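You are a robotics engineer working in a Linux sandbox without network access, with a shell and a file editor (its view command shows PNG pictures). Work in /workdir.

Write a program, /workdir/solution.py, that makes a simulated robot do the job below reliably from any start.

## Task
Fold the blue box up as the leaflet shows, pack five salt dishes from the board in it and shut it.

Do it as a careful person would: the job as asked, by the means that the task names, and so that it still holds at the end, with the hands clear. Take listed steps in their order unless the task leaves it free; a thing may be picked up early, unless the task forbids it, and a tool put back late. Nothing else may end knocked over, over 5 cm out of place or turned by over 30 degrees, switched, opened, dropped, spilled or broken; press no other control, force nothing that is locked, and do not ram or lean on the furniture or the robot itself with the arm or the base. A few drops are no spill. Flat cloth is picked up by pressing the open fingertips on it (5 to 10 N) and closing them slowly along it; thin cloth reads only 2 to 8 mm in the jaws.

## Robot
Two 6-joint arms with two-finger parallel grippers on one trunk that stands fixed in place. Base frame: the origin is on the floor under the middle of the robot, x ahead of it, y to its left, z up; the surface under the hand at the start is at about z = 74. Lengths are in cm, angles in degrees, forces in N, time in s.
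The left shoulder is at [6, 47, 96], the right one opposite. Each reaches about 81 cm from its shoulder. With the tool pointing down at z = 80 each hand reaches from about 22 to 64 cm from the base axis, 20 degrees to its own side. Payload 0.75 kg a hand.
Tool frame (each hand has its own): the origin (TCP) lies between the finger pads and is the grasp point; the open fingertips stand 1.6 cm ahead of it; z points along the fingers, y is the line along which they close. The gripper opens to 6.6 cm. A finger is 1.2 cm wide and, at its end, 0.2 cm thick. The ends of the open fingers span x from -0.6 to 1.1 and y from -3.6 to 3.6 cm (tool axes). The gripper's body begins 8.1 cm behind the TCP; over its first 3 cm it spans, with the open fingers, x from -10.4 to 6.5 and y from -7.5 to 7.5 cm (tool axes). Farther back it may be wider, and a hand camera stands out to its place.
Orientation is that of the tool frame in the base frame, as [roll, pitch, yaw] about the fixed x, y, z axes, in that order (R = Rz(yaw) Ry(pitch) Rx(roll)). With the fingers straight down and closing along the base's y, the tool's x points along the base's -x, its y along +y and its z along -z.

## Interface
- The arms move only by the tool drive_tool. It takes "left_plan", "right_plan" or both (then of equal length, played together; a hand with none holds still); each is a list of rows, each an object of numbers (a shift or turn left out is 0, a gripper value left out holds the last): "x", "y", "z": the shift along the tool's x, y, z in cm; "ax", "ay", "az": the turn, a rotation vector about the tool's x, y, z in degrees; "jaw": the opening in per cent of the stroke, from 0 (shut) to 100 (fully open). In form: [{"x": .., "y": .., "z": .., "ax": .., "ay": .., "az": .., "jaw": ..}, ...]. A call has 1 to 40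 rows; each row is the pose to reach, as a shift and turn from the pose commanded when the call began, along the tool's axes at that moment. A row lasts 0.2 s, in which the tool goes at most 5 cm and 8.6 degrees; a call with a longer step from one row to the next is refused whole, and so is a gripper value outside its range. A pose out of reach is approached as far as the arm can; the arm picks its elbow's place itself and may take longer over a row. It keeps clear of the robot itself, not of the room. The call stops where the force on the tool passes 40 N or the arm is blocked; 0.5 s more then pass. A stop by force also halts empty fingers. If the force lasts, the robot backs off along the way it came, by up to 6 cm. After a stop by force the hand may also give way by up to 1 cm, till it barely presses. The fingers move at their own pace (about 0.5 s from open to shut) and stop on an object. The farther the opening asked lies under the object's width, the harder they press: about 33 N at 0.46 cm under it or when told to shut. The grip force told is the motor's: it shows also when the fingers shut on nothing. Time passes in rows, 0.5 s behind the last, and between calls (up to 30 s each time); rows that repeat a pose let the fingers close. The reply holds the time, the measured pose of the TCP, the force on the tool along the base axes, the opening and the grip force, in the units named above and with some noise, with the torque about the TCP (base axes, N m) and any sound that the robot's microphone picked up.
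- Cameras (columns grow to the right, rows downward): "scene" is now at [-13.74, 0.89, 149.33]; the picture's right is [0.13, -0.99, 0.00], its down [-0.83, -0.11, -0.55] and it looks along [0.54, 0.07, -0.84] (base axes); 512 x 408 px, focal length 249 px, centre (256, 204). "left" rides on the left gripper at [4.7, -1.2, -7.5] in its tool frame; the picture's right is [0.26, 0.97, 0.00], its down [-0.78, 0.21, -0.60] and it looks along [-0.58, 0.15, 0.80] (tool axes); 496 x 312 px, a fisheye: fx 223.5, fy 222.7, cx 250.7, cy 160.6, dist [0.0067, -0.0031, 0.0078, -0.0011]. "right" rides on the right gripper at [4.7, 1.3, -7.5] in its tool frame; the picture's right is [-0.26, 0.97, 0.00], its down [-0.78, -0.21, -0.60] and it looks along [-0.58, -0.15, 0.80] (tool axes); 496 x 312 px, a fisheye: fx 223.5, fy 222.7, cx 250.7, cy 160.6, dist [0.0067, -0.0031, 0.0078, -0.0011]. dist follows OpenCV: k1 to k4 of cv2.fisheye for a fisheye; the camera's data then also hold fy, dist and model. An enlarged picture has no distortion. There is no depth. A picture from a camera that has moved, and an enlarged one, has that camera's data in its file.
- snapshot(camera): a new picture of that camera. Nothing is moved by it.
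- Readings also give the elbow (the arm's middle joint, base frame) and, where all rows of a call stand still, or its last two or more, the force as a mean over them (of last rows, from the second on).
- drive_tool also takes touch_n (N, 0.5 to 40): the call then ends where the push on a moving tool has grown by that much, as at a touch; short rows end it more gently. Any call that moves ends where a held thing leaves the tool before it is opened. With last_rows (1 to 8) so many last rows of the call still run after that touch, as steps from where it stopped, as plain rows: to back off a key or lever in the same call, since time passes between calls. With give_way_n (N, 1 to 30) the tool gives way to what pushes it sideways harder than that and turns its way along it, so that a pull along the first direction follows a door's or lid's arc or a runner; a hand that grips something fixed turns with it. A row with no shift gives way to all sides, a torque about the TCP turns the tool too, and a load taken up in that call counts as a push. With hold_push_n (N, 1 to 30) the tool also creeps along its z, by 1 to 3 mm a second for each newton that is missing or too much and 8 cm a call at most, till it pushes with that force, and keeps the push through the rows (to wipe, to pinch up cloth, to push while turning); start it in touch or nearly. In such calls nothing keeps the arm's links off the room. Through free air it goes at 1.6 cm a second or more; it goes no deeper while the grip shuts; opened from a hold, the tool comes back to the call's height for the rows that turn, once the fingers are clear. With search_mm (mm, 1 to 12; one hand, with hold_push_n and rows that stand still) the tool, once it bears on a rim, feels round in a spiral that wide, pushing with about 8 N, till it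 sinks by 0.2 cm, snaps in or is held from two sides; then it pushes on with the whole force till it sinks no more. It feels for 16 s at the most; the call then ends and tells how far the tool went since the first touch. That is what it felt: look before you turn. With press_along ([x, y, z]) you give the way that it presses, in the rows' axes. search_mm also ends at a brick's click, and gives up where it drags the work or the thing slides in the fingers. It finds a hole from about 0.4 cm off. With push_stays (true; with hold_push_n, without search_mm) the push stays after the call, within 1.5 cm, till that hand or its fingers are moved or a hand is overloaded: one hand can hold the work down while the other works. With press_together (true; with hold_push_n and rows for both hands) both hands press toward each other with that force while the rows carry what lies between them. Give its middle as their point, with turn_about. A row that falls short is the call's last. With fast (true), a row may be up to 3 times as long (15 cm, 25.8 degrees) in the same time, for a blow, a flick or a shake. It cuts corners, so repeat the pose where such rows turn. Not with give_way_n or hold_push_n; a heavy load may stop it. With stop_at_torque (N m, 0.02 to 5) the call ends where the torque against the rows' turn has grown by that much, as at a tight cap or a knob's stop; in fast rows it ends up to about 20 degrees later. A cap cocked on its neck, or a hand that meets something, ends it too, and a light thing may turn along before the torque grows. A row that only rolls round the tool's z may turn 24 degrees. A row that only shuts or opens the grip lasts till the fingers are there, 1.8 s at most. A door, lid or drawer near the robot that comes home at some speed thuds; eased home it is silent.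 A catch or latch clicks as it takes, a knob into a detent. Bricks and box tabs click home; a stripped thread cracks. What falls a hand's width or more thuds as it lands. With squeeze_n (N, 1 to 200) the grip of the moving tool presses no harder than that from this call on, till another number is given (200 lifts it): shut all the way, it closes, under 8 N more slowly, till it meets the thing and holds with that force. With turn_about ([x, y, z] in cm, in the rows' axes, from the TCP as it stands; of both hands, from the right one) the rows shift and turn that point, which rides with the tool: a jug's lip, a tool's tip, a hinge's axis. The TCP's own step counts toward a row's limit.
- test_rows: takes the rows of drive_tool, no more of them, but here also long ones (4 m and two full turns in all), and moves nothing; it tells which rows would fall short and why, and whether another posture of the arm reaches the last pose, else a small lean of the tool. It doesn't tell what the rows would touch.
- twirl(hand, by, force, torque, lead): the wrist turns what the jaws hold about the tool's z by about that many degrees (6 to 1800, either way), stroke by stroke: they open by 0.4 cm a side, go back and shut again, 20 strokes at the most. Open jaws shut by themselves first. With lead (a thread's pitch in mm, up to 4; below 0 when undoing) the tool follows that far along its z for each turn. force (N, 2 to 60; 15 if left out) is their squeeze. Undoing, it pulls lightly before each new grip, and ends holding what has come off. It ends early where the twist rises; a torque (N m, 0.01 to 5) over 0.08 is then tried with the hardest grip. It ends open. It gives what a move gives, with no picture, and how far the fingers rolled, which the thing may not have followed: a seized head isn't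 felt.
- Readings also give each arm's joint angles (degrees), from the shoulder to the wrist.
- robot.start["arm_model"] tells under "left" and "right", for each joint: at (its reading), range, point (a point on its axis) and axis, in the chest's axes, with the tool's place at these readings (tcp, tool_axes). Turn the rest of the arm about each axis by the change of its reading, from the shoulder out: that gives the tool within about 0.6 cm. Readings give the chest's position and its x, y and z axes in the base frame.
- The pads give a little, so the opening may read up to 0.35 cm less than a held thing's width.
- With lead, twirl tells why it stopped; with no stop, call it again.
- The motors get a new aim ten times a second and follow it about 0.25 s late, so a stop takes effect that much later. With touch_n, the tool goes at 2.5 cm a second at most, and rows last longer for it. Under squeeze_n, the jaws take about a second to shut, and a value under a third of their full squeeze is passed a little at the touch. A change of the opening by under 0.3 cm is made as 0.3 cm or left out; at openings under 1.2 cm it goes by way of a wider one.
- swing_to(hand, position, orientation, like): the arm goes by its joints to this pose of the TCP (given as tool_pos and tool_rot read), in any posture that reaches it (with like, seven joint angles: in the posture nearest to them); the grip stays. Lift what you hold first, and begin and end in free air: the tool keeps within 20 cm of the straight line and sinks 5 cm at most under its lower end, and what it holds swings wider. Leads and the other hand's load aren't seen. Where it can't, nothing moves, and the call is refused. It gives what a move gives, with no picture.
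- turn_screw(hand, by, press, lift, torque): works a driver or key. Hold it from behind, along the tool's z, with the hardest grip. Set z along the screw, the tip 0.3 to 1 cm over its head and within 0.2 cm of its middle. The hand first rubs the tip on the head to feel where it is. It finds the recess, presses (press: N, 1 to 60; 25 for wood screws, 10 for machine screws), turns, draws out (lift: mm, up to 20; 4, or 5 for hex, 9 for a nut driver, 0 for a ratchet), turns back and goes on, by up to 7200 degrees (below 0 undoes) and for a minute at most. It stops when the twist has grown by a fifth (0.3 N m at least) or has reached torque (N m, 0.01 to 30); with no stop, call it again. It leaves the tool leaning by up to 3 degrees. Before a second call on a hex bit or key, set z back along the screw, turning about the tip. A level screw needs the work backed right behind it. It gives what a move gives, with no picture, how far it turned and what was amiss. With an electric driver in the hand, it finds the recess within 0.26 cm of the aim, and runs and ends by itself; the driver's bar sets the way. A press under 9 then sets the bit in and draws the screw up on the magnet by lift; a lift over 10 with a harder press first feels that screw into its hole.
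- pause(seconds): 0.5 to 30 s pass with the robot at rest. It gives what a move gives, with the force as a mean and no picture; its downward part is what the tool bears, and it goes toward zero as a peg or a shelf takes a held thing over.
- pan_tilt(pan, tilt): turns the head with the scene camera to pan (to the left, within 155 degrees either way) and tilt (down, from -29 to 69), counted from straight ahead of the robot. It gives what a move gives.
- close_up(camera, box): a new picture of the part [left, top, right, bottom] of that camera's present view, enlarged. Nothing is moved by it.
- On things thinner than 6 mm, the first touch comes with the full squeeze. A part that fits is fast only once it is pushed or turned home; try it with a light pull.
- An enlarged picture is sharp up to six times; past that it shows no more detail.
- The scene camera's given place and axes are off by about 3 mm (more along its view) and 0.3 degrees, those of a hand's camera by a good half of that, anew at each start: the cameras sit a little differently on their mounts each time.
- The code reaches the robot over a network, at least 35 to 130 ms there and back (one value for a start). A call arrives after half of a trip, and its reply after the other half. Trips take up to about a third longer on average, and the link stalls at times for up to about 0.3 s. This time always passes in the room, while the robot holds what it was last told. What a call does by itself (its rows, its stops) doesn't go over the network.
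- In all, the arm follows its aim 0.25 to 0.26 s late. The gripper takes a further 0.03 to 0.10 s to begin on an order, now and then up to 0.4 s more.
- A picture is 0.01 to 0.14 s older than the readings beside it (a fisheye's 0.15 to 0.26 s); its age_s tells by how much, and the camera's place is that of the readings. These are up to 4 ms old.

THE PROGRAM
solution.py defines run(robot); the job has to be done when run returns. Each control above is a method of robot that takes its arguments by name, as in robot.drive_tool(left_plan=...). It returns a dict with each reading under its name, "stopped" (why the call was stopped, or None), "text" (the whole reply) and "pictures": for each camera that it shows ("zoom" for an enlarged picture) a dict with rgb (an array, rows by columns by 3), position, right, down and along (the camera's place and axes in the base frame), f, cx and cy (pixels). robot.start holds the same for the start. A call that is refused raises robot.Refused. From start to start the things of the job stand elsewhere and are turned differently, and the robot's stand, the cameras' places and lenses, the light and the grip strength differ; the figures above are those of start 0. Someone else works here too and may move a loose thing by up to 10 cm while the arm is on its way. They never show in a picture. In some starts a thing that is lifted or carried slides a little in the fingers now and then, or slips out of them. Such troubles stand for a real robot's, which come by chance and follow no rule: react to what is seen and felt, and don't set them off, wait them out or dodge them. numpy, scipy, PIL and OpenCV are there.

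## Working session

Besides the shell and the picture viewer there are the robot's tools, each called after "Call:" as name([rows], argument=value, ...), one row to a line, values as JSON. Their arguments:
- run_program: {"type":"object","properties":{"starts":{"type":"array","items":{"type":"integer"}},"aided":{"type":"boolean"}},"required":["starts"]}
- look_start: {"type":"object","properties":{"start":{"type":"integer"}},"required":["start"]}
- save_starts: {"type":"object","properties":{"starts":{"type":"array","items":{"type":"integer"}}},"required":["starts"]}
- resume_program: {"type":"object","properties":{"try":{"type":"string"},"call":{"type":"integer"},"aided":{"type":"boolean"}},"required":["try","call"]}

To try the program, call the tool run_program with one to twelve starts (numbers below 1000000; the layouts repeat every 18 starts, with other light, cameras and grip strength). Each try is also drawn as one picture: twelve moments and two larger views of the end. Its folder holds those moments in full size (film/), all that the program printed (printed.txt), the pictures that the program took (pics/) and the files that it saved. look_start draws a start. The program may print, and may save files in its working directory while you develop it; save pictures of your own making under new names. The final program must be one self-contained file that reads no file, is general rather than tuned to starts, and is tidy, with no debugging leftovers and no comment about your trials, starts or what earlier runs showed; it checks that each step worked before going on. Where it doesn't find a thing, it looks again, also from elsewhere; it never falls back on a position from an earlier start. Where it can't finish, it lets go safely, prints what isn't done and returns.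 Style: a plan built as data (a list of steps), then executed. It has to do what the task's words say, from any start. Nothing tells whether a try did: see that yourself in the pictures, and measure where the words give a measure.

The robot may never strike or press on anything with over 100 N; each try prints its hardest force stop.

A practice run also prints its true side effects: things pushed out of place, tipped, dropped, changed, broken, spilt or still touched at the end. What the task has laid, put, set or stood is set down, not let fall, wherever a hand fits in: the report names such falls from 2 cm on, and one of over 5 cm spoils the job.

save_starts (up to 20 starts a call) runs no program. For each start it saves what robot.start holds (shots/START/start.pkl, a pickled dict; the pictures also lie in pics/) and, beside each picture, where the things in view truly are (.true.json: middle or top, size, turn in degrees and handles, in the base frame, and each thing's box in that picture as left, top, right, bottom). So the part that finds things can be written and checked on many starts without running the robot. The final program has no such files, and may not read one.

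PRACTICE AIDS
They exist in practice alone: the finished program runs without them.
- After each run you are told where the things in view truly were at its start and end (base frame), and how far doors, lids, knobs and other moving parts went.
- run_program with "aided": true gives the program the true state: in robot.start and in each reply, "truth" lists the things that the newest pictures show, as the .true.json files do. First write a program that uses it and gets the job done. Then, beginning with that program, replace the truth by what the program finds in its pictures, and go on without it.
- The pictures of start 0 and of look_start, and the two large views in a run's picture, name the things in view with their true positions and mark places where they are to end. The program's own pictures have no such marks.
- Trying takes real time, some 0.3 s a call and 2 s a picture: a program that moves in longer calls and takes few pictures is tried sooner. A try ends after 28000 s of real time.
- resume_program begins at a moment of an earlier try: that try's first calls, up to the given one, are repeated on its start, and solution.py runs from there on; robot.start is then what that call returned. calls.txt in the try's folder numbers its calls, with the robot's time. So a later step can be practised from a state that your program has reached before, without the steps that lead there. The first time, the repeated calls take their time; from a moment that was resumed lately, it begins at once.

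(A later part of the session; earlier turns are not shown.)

```bash
cd /workdir; ls; ls src dev runs | head -100; wc -l src/* dev/*.py; cat src/a_geometry.py src/b_arm.py
```

```text
dev
pics
runs
shots
solution.py
src
start0
v
dev:
__pycache__
base0.py
cal1.py
cal2.py
fr.py
fr2.py
fr3.py
harness.py
kin.py
kp.py
lib.py
sheet.py
steps1.py
steps2.py
t1.py
t2.py
t3.py
tools.py
x_rig.py

runs:
002_start0
003_start14
004_start11
004_start2
004_start8
005_start11
005_start5
006_start8
007_start8
008_start8
009_start8
010_start8
011_start8
012_start8
013_start8
014_start8
015_start8
016_start8
017_start8
018_start8
019_start8
020_start8
021_start8
022_start8
023_start8
024_start8
025_start8
026_start8
027_start27
027_start3
028_start8
029_start8
030_start8
031_start8
032_start8
033_start8
034_start8
035_start8
036_start8

src:
a_geometry.py
b_arm.py
c_box.py
c_hand.py
d_vision.py
   90 src/a_geometry.py
  139 src/b_arm.py
   65 src/c_box.py
   37 src/c_hand.py
  217 src/d_vision.py
   36 dev/base0.py
   69 dev/cal1.py
   18 dev/cal2.py
   12 dev/fr.py
   19 dev/fr2.py
   12 dev/fr3.py
  102 dev/harness.py
   32 dev/kin.py
   17 dev/kp.py
   21 dev/lib.py
    7 dev/sheet.py
   40 dev/steps1.py
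   90 dev/steps2.py
   18 dev/t1.py
   17 dev/t2.py
    2 dev/t3.py
   24 dev/tools.py
   73 dev/x_rig.py
 1157 total
import cv2
import numpy as np
from scipy.ndimage import map_coordinates
from scipy.optimize import least_squares
from scipy.spatial.transform import Rotation


class Trouble(Exception):
    """A step did not work and cannot be put right."""


# ---------------------------------------------------------------- geometry (cm, degrees)

X_AXIS, Y_AXIS, Z_AXIS = np.eye(3)


def vec(*values):
    return np.array(values, float)


def unit(v):
    return v / np.maximum(np.linalg.norm(v, axis=-1, keepdims=True), 1e-12)


def sind(a):
    return np.sin(np.radians(a))


def cosd(a):
    return np.cos(np.radians(a))


def wrap(a):
    return (a + 180.0) % 360.0 - 180.0


def rot(rotvec):
    return cv2.Rodrigues(np.radians(np.asarray(rotvec, float)))[0]


def rotvec(R):
    return Rotation.from_matrix(R).as_rotvec(degrees=True)


def rot_y(a):
    c, s = cosd(a), sind(a)
    return np.array([[c, 0, s], [0, 1, 0], [-s, 0, c]])


def rot_z(a):
    c, s = cosd(a), sind(a)
    return np.array([[c, -s, 0], [s, c, 0], [0, 0, 1]])


def frame(R=np.eye(3), p=(0, 0, 0)):
    T = np.eye(4)
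    T[:3, :3], T[:3, 3] = R, p
    return T


def inverse(T):
    return frame(T[:3, :3].T, -T[:3, :3].T @ T[:3, 3])


def apply(T, points):
    return np.asarray(points, float) @ T[:3, :3].T + T[:3, 3]


def nudge(six):
    """A small shift and turn as a frame."""
    return frame(rot(six[3:]), six[:3])


def about(point, turn):
    """The frame that turns by a rotation vector about a point."""
    R = rot(turn)
    return frame(R, point - R @ point)


def blend(A, B, t):
    R = A[:3, :3] @ rot(t * rotvec(A[:3, :3].T @ B[:3, :3]))
    return frame(R, (1 - t) * A[:3, 3] + t * B[:3, 3])


def apart(A, B):
    """Distance and angle between two frames."""
    c = (np.trace(A[:3, :3].T @ B[:3, :3]) - 1) / 2
    return np.linalg.norm(A[:3, 3] - B[:3, 3]), np.degrees(np.arccos(np.clip(c, -1, 1)))


# ---------------------------------------------------------------- the arms

SIDES = ("left", "right")
SIGN = {"left": 1, "right": -1}
UPPER_ARM, FOREARM, WRIST_TO_TCP = vec(6, 0, 30), 30.0, 19.97
JOINT_LOW, JOINT_HIGH = vec(-172, -100, 6, -172, -100, -172), vec(172, 68, 172, 172, 122, 172)
TIP = frame(p=(0.25, 0, 1.6))       # midway between the fingertips, in the tool frame
STROKE = 6.6
STICTION = vec(0.14, 1.2, 0.4, 0.12, 0.27, 0.15)        # by how much a moving joint trails its aim
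STIFFNESS = vec(75, 460, 400, 135, 65, 18)              # of the joints, N cm per degree


def read_pose(reply, side):
    R = Rotation.from_euler("xyz", reply[side + "_tool_rot"], degrees=True).as_matrix()
    return frame(R, reply[side + "_tool_pos"])


def camera_frame(picture):
    axes = np.c_[picture["right"], picture["down"], picture["along"]]
    return frame(Rotation.from_matrix(axes).as_matrix(), picture["position"])


class Arm:
    """One arm: its kinematics, what it was last told, and the errors of its readings."""

    def __init__(self, side, start):
        self.side, self.spin = side, -SIGN[side]
        self.shoulder = vec(*start["arm_model"][side]["point"][1]) + np.round(start["chest position"], 1)
        self.command = read_pose(start, side)
        self.camera = inverse(self.command) @ camera_frame(start["pictures"][side])
        self.offset = np.zeros(6)       # true joint angles less the readings
        self.mount = np.zeros(6)        # true place of the hand camera on its mount
        self.bias = np.zeros(6)         # further lead that the joints need, whichever way they move
        self.drag = np.zeros(6)         # and the part of it that changes with the way
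        self.sense = np.zeros(6)        # the way each joint moved last
        self.read(start)
        self.goal = self.joints         # the readings it was last sent to
        self.push = np.zeros(3)         # the force it was last told to exert
        self.opening = self.gap         # the opening it was last told

    def read(self, reply):
        self.joints = np.delete(vec(*reply[self.side + "_joint angles"]), 2)
        finer = self.solve(read_pose(reply, self.side), self.joints)
        if finer is not None and np.abs(finer - self.joints).max() < 1.0:
            self.joints = finer
        self.gap = reply[self.side + "_finger_gap"]
        self.force = vec(*reply[self.side + "_contact_force"])

    def links(self, q):
        """Elbow, wrist and tool frame at joint angles q."""
        R = rot_z(self.spin * q[0]) @ rot_y(q[1])
        elbow = self.shoulder + R @ UPPER_ARM
        R = R @ rot_y(q[2]) @ rot_z(self.spin * q[3])
        wrist = elbow + FOREARM * R[:, 2]
        R = R @ rot_y(q[4]) @ rot_z(self.spin * q[5])
        return elbow, wrist, frame(R, wrist + WRIST_TO_TCP * R[:, 2])

    def tool(self, q):
        return self.links(q)[2]

    def solve(self, T, near=None):
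        """Joint angles for a tool frame, or None where it is out of reach."""
        w = T[:3, 3] - WRIST_TO_TCP * T[:3, 2] - self.shoulder
        a, b, d = np.linalg.norm(UPPER_ARM), FOREARM, np.linalg.norm(w)
        if not abs(a - b) < d < a + b:
            return None
        heading, crank = np.degrees(np.arctan2(w[1], w[0])), np.degrees(np.arctan2(UPPER_ARM[0], UPPER_ARM[2]))
        lift = np.degrees(np.arctan2(np.hypot(w[0], w[1]), w[2]) - np.arccos((a * a + d * d - b * b) / (2 * a * d))) - crank
        bend = 180 - np.degrees(np.arccos((a * a + b * b - d * d) / (2 * a * b))) + crank
        M = (rot_z(heading) @ rot_y(lift + bend)).T @ T[:3, :3]
        roll, pitch, twist = np.degrees([np.arctan2(M[1, 2], M[0, 2]), np.arccos(np.clip(M[2, 2], -1, 1)),
                                         np.arctan2(M[2, 1], -M[2, 0])])
        if near is not None and abs(wrap(self.spin * roll - near[3])) > 90:
            roll, pitch, twist = roll + 180, -pitch, twist + 180
        return vec(self.spin * heading, lift, bend, wrap(self.spin * roll), pitch, wrap(self.spin * twist))

    def tip(self, q=None):
        """The true frame of the fingertips."""
        return self.tool((self.joints if q is None else q) + self.offset) @ TIP

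    def joints_for(self, tip, near=None):
        """The readings at which the fingertips truly are in this frame."""
        q = self.solve(tip @ inverse(TIP), near)
        return None if q is None else q - self.offset

    def eye(self, q):
        """The true frame of the hand camera at the readings q."""
        return self.tool(q + self.offset) @ self.camera @ nudge(self.mount)

    def give(self, q, force):
        """By how much the aims must lead for the fingertips to push with this force."""
        if not np.any(force):
            return np.zeros(6)
        slope = np.array([self.tip(q + d)[:3, 3] - self.tip(q - d)[:3, 3] for d in 0.5 * np.eye(6)])
        return np.degrees(slope @ force) / STIFFNESS

    def lead(self, q):
        """By how much the aims must lead against friction and sag; the shoulder's share grows with the reach."""
        reach = np.linalg.norm((self.links(q)[1] - self.shoulder)[:2]) - 45
        shoulder = (0.019 * self.sense[1] - 0.027) * reach - 0.35
        return self.sense * (STICTION + self.drag) + self.bias + vec(0, shoulder, 0, 0, 0, 0)

    def aims(self, path, forces):
        """Motor aims along a path of readings."""
        aims, turned = [], self.joints
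        for q, force in zip(path, forces):
            step = q - turned
            moves = (step * self.sense > 0) | (np.abs(step) > 0.08)
            self.sense = np.where(moves, np.sign(step), self.sense)
            turned = np.where(moves, q, turned)
            aims.append(q + self.lead(q) + self.give(q, force))
        self.goal = path[-1]
        return aims

    def learn(self, before, joints):
        """Take up what is left between goal and reading, in the given joints."""
        left = np.clip(self.goal - self.joints, -1.0, 1.0)
        telling = (np.abs(self.joints - before) > 0.1) | (left * self.sense > 0)
        left = left * telling * joints
        self.bias += 0.5 * left
        self.drag = np.clip(self.drag + 0.2 * left * self.sense, -0.5 * STICTION, 0.5 * STICTION)

    def rows(self, aims, gaps):
        rows = []
        for q, gap in zip(aims, gaps):
            step = inverse(self.command) @ self.tool(q)
            row = dict(zip(("x", "y", "z", "ax", "ay", "az"), map(float, np.r_[step[:3, 3], rotvec(step[:3, :3])])))
            if gap is not None:
                row["jaw"] = float(np.clip(100 * gap / STROKE, 0, 100))
            rows.append(row)
        return rows


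def hand(heading, lean=0.0, bank=0.0):
    """Fingers down, the hand camera looking toward `heading`; the fingertips lead that way by `lean`
    and to its left by `bank`."""
    return rot_z(heading) @ rot_y(-lean) @ rot((bank, 0, 0)) @ np.diag([-1.0, 1, -1])
```

```bash
cd /workdir; cat src/c_box.py src/c_hand.py src/d_vision.py
```

```text
# ---------------------------------------------------------------- the box
# Box axes: x from the front wall to the lid, y to the left, z up; the origin is on the table under the floor's middle.

CARD = 0.27
HALF_X, HALF_Y, WALL = 6.14, 13.15, 3.95
EAR_X, FRONT_EAR_END, BACK_EAR_END = 5.85, 10.78, 10.45
SIDE_TOP, TOP_END, INNER_END, TAB_END = 17.0, 10.7, 14.37, 14.67
LID_END, LID_Y, TUCK_END, WING_END = 21.25, 12.72, 24.35, 15.75
BEND_X = HALF_X + WALL


def mirrored(half):
    return half + [(x, -y) for x, y in reversed(half)]


def make_panels():
    """name: (parent, point on the crease, axis of the fold, outline on the flat blank)"""
    panels = {
        "floor": (None, (0, 0), (0, 1), mirrored([(-HALF_X, HALF_Y), (HALF_X, HALF_Y)])),
        "front": ("floor", (-HALF_X, 0), (0, 1), mirrored([(-BEND_X, HALF_Y), (-HALF_X, HALF_Y)])),
        "top": ("front", (-BEND_X, 0), (0, 1), mirrored([(-TOP_END, 12.8), (-BEND_X, 12.8)])),
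        "inner": ("top", (-TOP_END, 0), (0, 1), mirrored([(-INNER_END, 5.45), (-TAB_END, 5.6), (-TAB_END, 8.8),
                                                          (-INNER_END, 8.95), (-INNER_END, 12.5), (-TOP_END, 12.8)])),
        "back": ("floor", (HALF_X, 0), (0, -1), mirrored([(HALF_X, HALF_Y), (BEND_X, HALF_Y)])),
        "lid": ("back", (BEND_X, 0), (0, -1), mirrored([(BEND_X, LID_Y), (LID_END, LID_Y)])),
        "tuck": ("lid", (LID_END, 0), (0, -1), mirrored([(LID_END, 12.15), (TUCK_END, 11.0)])),
    }
    for side, s in SIGN.items():
        for name, parent, point, axis, outline in (
                ("side", "floor", (0, HALF_Y), (s, 0),
                 [(-EAR_X, HALF_Y), (-EAR_X, SIDE_TOP), (EAR_X, SIDE_TOP), (EAR_X, HALF_Y)]),
                ("front ear", side + " side", (-EAR_X, 15), (0, 1),
                 [(-EAR_X, 13.45), (-FRONT_EAR_END, 13.45), (-FRONT_EAR_END, 15.8), (-8.95, 16.8), (-EAR_X, 16.8)]),
                ("back ear", side + " side", (EAR_X, 15), (0, -1),
                 [(EAR_X, 16.8), (8.5, 16.8), (BACK_EAR_END, 15.8), (BACK_EAR_END, 13.45), (EAR_X, 13.45)]),
                ("wing", "lid", (15, LID_Y), (s, 0),
                 [(10.65, LID_Y), (10.75, 13.3), (11.2, 13.95), (12.2, 14.8), (13.95, WING_END), (19.45, WING_END),
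                  (20.6, LID_Y)])):
            panels[side + " " + name] = (parent, (point[0], s * point[1]), axis, [(x, s * y) for x, y in outline][::s])
    return panels


PANELS = make_panels()
CREASES = list(PANELS)[1:]


class Box:
    """Where the box lies and how far each crease is folded."""

    def __init__(self, pose, angles=None):
        self.pose = pose
        self.angles = dict(angles or dict.fromkeys(CREASES, 0.0))

    def folded(self, angles):
        return Box(self.pose, {**self.angles, **angles})

    def frames(self):
        """For each panel, the frame that takes it from the flat blank to the room."""
        frames = {"floor": self.pose}
        for name in CREASES:
            parent, point, axis, _ = PANELS[name]
            frames[name] = frames[parent] @ about(vec(*point, CARD / 2), self.angles[name] * vec(*axis, 0))
        return frames


# ---------------------------------------------------------------- the hand's shape, in the fingertips' frame

def finger_points(step=0.12):
    """The edges and faces of the finger on the +y side, its inner face at y = 0."""
    points = []
    for depth in np.arange(0, 7, step):
        for x in np.linspace(-0.5 - 0.37 * depth, 0.5 + 0.21 * depth, 7):
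            points += [(x, 0.096 * depth, -depth), (x, 0.15 + 0.42 * depth, -depth)]
    return np.array(points)


FINGER = finger_points()


def finger(which, gap):
    return (FINGER + vec(0, gap / 2, 0)) * vec(1, which, 1)


def on_panel(name, points):
    """Which of these points of the flat blank lie within a panel's outline."""
    mask = PANEL_MASKS[list(PANELS).index(name)]
    cell = np.floor(np.clip((points[:, :2] + (17, 19)) * GRID, 0, np.array(mask.shape) - 1)).astype(int)
    return mask[cell[:, 0], cell[:, 1]]


def touching(box, name, spot, R, which, gap, face=-1):
    """The frame of the fingertips at which one finger, its tip over a spot of a panel, just touches the panel's
    outer (-1) or inner (1) face."""
    panel = box.frames()[name]
    local = inverse(panel) @ frame(box.pose[:3, :3] @ R)
    local[:3, 3] = vec(*spot, 0) - local[:3, 1] * which * gap / 2
    points = apply(local, finger(which, gap))
    nearest = (face * points[on_panel(name, points), 2]).min()
    local[2, 3] += (1 + face) * CARD / 2 - face * nearest
    return panel @ local


# ---------------------------------------------------------------- pictures

class View:
    """A picture with its camera's true frame (columns: right, down, along)."""

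    def __init__(self, picture, pose):
        self.pose, self.rgb = pose, picture["rgb"]
        self.focal = vec(picture["f"], picture.get("fy", picture["f"]))
        self.centre = vec(picture["cx"], picture["cy"])
        self.dist = picture["dist"] if picture.get("model") == "fisheye" else None
        self.colour = self.rgb.astype(np.float32)
        self.blue = self.colour[..., 2] - self.colour[..., 0]
        self.hue = self.blue / (self.colour[..., 2] + self.colour[..., 0] + 12)

    def project(self, points, pose=None):
        local = apply(inverse(self.pose if pose is None else pose), points)
        if self.dist is None:
            return self.centre + self.focal * local[..., :2] / np.maximum(local[..., 2:], 1e-3)
        r = np.maximum(np.linalg.norm(local[..., :2], axis=-1, keepdims=True), 1e-9)
        t = np.arctan2(r, local[..., 2:])
        bent = t * (1 + sum(k * t ** (2 * i + 2) for i, k in enumerate(self.dist)))
        return self.centre + self.focal * local[..., :2] * bent / r

    def rays(self, pixels):
        m = (np.asarray(pixels, float) - self.centre) / self.focal
        if self.dist is None:
            local = np.concatenate([m, np.ones_like(m[..., :1])], -1)
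        else:
            bent = t = np.maximum(np.linalg.norm(m, axis=-1, keepdims=True), 1e-9)
            for _ in range(4):
                t = bent / (1 + sum(k * t ** (2 * i + 2) for i, k in enumerate(self.dist)))
            local = np.concatenate([m / bent * np.sin(t), np.cos(t)], -1)
        return unit(local @ self.pose[:3, :3].T)

    def on_level(self, pixels, z):
        rays, eye = self.rays(pixels), self.pose[:3, 3]
        return eye + rays * (z - eye[2]) / np.minimum(rays[..., 2:], -1e-3)

    def holds(self, pixels, margin=3):
        size = vec(*self.rgb.shape[1::-1])
        ok = np.all((pixels > margin) & (pixels < size - margin), axis=-1)
        if self.dist is not None:
            ok &= np.linalg.norm((pixels - self.centre) / self.focal, axis=-1) < 1.05
        return ok

    @staticmethod
    def sample(layer, pixels):
        return map_coordinates(layer, [pixels[..., 1] - 0.5, pixels[..., 0] - 0.5], order=1, mode="nearest")


def outline_samples(spacing=0.4):
    """Points along every panel's outline on the flat blank: panel, point, direction of the edge, way out."""
    rows = []
    for k, (_, _, _, outline) in enumerate(PANELS.values()):
        corners = np.array(outline, float)
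        for a, b in zip(corners, np.roll(corners, -1, 0)):
            length, along = np.linalg.norm(b - a), unit(b - a)
            out = vec(-along[1], along[0])
            if cv2.pointPolygonTest(corners.astype(np.float32), tuple((a + b) / 2 + 0.02 * out), False) > 0:
                out = -out
            if length > 0.7:
                count = int(length / spacing)
                for t in 0.2 + (length - 0.4) * (np.arange(count) + 0.5) / count:
                    rows.append([k, *(a + t * along), CARD / 2, *along, 0, *out, 0])
    rows = np.array(rows)
    return rows[:, 0].astype(int), rows[:, 1:4], rows[:, 4:7], rows[:, 7:10]


EDGE_PANEL, EDGE_POINT, EDGE_ALONG, EDGE_OUT = outline_samples()
GRID = 20


def panel_masks():
    masks = np.zeros((len(PANELS), 44 * GRID, 38 * GRID), np.uint8)
    for mask, (_, _, _, outline) in zip(masks, PANELS.values()):
        corners = (np.array(outline) + (17, 19)) * GRID - 0.5
        cv2.fillPoly(mask, [np.round(corners[:, ::-1] * 16).astype(np.int32)], 1, shift=4)
    return masks.astype(bool)


PANEL_MASKS = panel_masks()


def cast(frames, eye, rays):
    """How far each ray runs to each panel; infinite where it misses."""
    depth = np.full((len(frames), len(rays)), np.inf)
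    for k, T in enumerate(frames):
        origin, way = apply(inverse(T), eye), rays @ T[:3, :3]
        for level in (0.0, CARD):
            t = (level - origin[2]) / np.where(np.abs(way[:, 2]) < 1e-9, 1e-9, way[:, 2])
            cell = np.floor(np.clip((origin[:2] + t[:, None] * way[:, :2] + (17, 19)) * GRID, 0,
                                    np.array(PANEL_MASKS.shape[1:]) - 1)).astype(int)
            hit = (t > 0) & PANEL_MASKS[k, cell[:, 0], cell[:, 1]]
            depth[k] = np.where(hit, np.minimum(depth[k], t), depth[k])
    return depth


def place(frames, panel, points):
    return np.einsum("nij,nj->ni", frames[panel, :3, :3], points) + frames[panel, :3, 3]


def visible_edges(box, view):
    """The box's edge points that the view shows: panel, point on the blank, pixel, the way out in the picture,
    and the panel seen behind (-1 for none)."""
    frames, eye = np.array(list(box.frames().values())), view.pose[:3, 3]
    turn = frames[EDGE_PANEL, :3, :3]
    to_eye = np.einsum("nji,nj->ni", turn, eye - place(frames, EDGE_PANEL, EDGE_POINT))
    face = np.sign(to_eye[:, 2])
    points = EDGE_POINT + np.outer(np.where((to_eye * EDGE_OUT).sum(1) > 0, -face, face), Z_AXIS) * CARD / 2
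    world = place(frames, EDGE_PANEL, points)
    pixels = view.project(world)
    along = unit(view.project(place(frames, EDGE_PANEL, points + 0.02 * EDGE_ALONG)) - pixels)
    normal = np.c_[-along[:, 1], along[:, 0]]
    inward = view.project(place(frames, EDGE_PANEL, EDGE_POINT - 0.3 * EDGE_OUT)) - pixels
    normal *= -np.sign((inward * normal).sum(1))[:, None]
    keep = np.flatnonzero(view.holds(pixels) & ((world - eye) @ view.pose[:3, 2] > 1))
    panel, points, pixels, normal = EDGE_PANEL[keep], points[keep], pixels[keep], normal[keep]
    distance = np.linalg.norm(world[keep] - eye, axis=1)
    depth = cast(frames, eye, view.rays(np.r_[pixels - normal, pixels + 2.5 * normal]))
    before, behind = depth[:, :len(keep)], depth[:, len(keep):]
    before[panel, np.arange(len(keep))] = np.inf
    seen = (before.min(0) > distance - 0.35) & (behind.min(0) > distance - 0.6)
    behind = np.where(np.isinf(behind.min(0)), -1, behind.argmin(0))
    return panel[seen], points[seen], pixels[seen], normal[seen], behind[seen]


def match_outline(box, view, reach):
    """Where the box's outline against the background lies in the picture, within `reach` pixels of the model's."""
    panel, points, pixels, normal, behind = visible_edges(box, view)
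    free = behind < 0
    panel, points, pixels, normal = panel[free], points[free], pixels[free], normal[free]
    steps = np.arange(-reach, reach + 0.1, 0.5)
    line = pixels[:, None] + normal[:, None] * steps[None, :, None]
    n = normal[:, None]
    drop = view.sample(view.blue, line - n) - view.sample(view.blue, line + n)
    drop *= (view.sample(view.hue, line - 2.5 * n) > 0.1) & (view.sample(view.hue, line + 2.5 * n) < -0.05)
    drop *= view.holds(line)
    best = (drop * (1 - 0.3 * np.abs(steps) / reach)).argmax(1)
    peak = drop[np.arange(len(best)), best]
    weight = np.clip(drop - 0.6 * peak[:, None], 0, None) * (np.abs(steps - steps[best][:, None]) < 2.5)
    shift = (weight * steps).sum(1) / np.maximum(weight.sum(1), 1e-9)
    found = peak > 22
    return panel[found], points[found], (pixels + normal * shift[:, None])[found], normal[found]


def misfit(box, view, match, pose=None):
    panel, points, target, normal = match
    world = place(np.array(list(box.frames().values())), panel, points)
    return ((view.project(world, pose) - target) * normal).sum(1)


def locate_camera(box, view, reaches=(30, 20, 12, 7, 4, 3)):
    """Correct the view's frame so that the box's outline fits. Returns the matched edge points."""
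    for reach in reaches:
        match = match_outline(box, view, reach)
        if len(match[0]) < 30:
            return None
        fit = least_squares(lambda x: np.r_[misfit(box, view, match, view.pose @ nudge(x)), 0.2 * x],
                            np.zeros(6), loss="soft_l1", f_scale=0.3 + reach / 10, max_nfev=15)
        view.pose = view.pose @ nudge(fit.x)
    good = np.abs(misfit(box, view, match)) < 0.8
    return tuple(m[good] for m in match) if good.sum() >= 60 and good.mean() > 0.7 else None


def find_blank(view, table):
    """The flat blank's pose, roughly, by matching its shape on the table."""
    cell = 0.5
    x, y = np.meshgrid(np.arange(0, 85, cell), np.arange(-75, 45, cell), indexing="ij")
    pixels = view.project(np.stack([x, y, np.full_like(x, table + CARD)], -1))
    hue = view.sample(view.hue, pixels)
    bright = view.sample(view.colour.max(2), pixels) > 70
    evidence = (((hue > 0.13) * 1.0 - (hue < -0.08)) * bright * view.holds(pixels)).astype(np.float32)
    shape, best = PANEL_MASKS.any(0), (0.0, None)
    u, v = np.meshgrid(*[np.arange(-30, 30, cell)] * 2, indexing="ij")
    padded = cv2.copyMakeBorder(evidence, 60, 60, 60, 60, cv2.BORDER_CONSTANT, value=0)
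    for yaw in np.arange(-90, 90, 2.0):
        i = np.clip((cosd(yaw) * u + sind(yaw) * v + 17) * GRID, 0, shape.shape[0] - 1).astype(int)
        j = np.clip((cosd(yaw) * v - sind(yaw) * u + 19) * GRID, 0, shape.shape[1] - 1).astype(int)
        inside = shape[i, j].astype(np.float32)
        template = 2 * inside - cv2.dilate(inside, np.ones((7, 7)))
        score = cv2.matchTemplate(padded, template, cv2.TM_CCORR) / inside.sum()
        i, j = np.unravel_index(score.argmax(), score.shape)
        if score[i, j] > best[0]:
            best = score[i, j], frame(rot_z(yaw), (i * cell, j * cell - 75, table))
    return Box(best[1]) if best[0] > 0.45 else None


def calibrate(box, arms, scene_error, shots):
    """Fit the blank's place, the arms' joint offsets and the cameras' mounts to pictures of the flat blank.
    A shot is (side or None for the scene camera, readings or the given camera frame, view, match)."""
    def unpack(x):
        for k, side in enumerate(SIDES):
            arms[side].offset, arms[side].mount = x[10 + 12 * k:16 + 12 * k], x[16 + 12 * k:22 + 12 * k]
        return Box(box.pose @ frame(rot_z(x[3]), x[:3])), x[4:10]

    weights = []
    for _, _, view, match in shots:
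        slope = np.array([misfit(box, view, match, view.pose @ nudge(d)) - misfit(box, view, match)
                          for d in 0.01 * np.eye(6)]) / 0.01
        spread = np.linalg.inv(slope @ slope.T + 1e-3 * np.eye(6)) * 0.7 ** 2
        weights.append(np.linalg.inv(np.linalg.cholesky(spread + np.diag([0.03] * 3 + [0.08] * 3) ** 2)))
    prior = np.r_[50, 50, 0.15, 50, 0.3, 0.3, 0.5, [0.3] * 3, np.tile([1.5, 1, 1.5, 4, 4, 4] + [0.18] * 6, 2)]

    def errors(x):
        moved, error = unpack(x)
        out = []
        for (side, given, view, _), weight in zip(shots, weights):
            eye = given @ nudge(error) if side is None else arms[side].eye(given)
            step = inverse(inverse(box.pose) @ view.pose) @ inverse(moved.pose) @ eye
            out.append(weight @ np.r_[step[:3, 3], rotvec(step[:3, :3])])
        return np.r_[np.concatenate(out), x / prior]

    fit = least_squares(errors, np.zeros(34), loss="soft_l1", f_scale=2.0, x_scale=np.minimum(prior, 1))
    moved, scene_error[:] = unpack(fit.x)
    return moved, np.sqrt((fit.fun[:6 * len(shots)].reshape(-1, 6) ** 2).mean(1))
```

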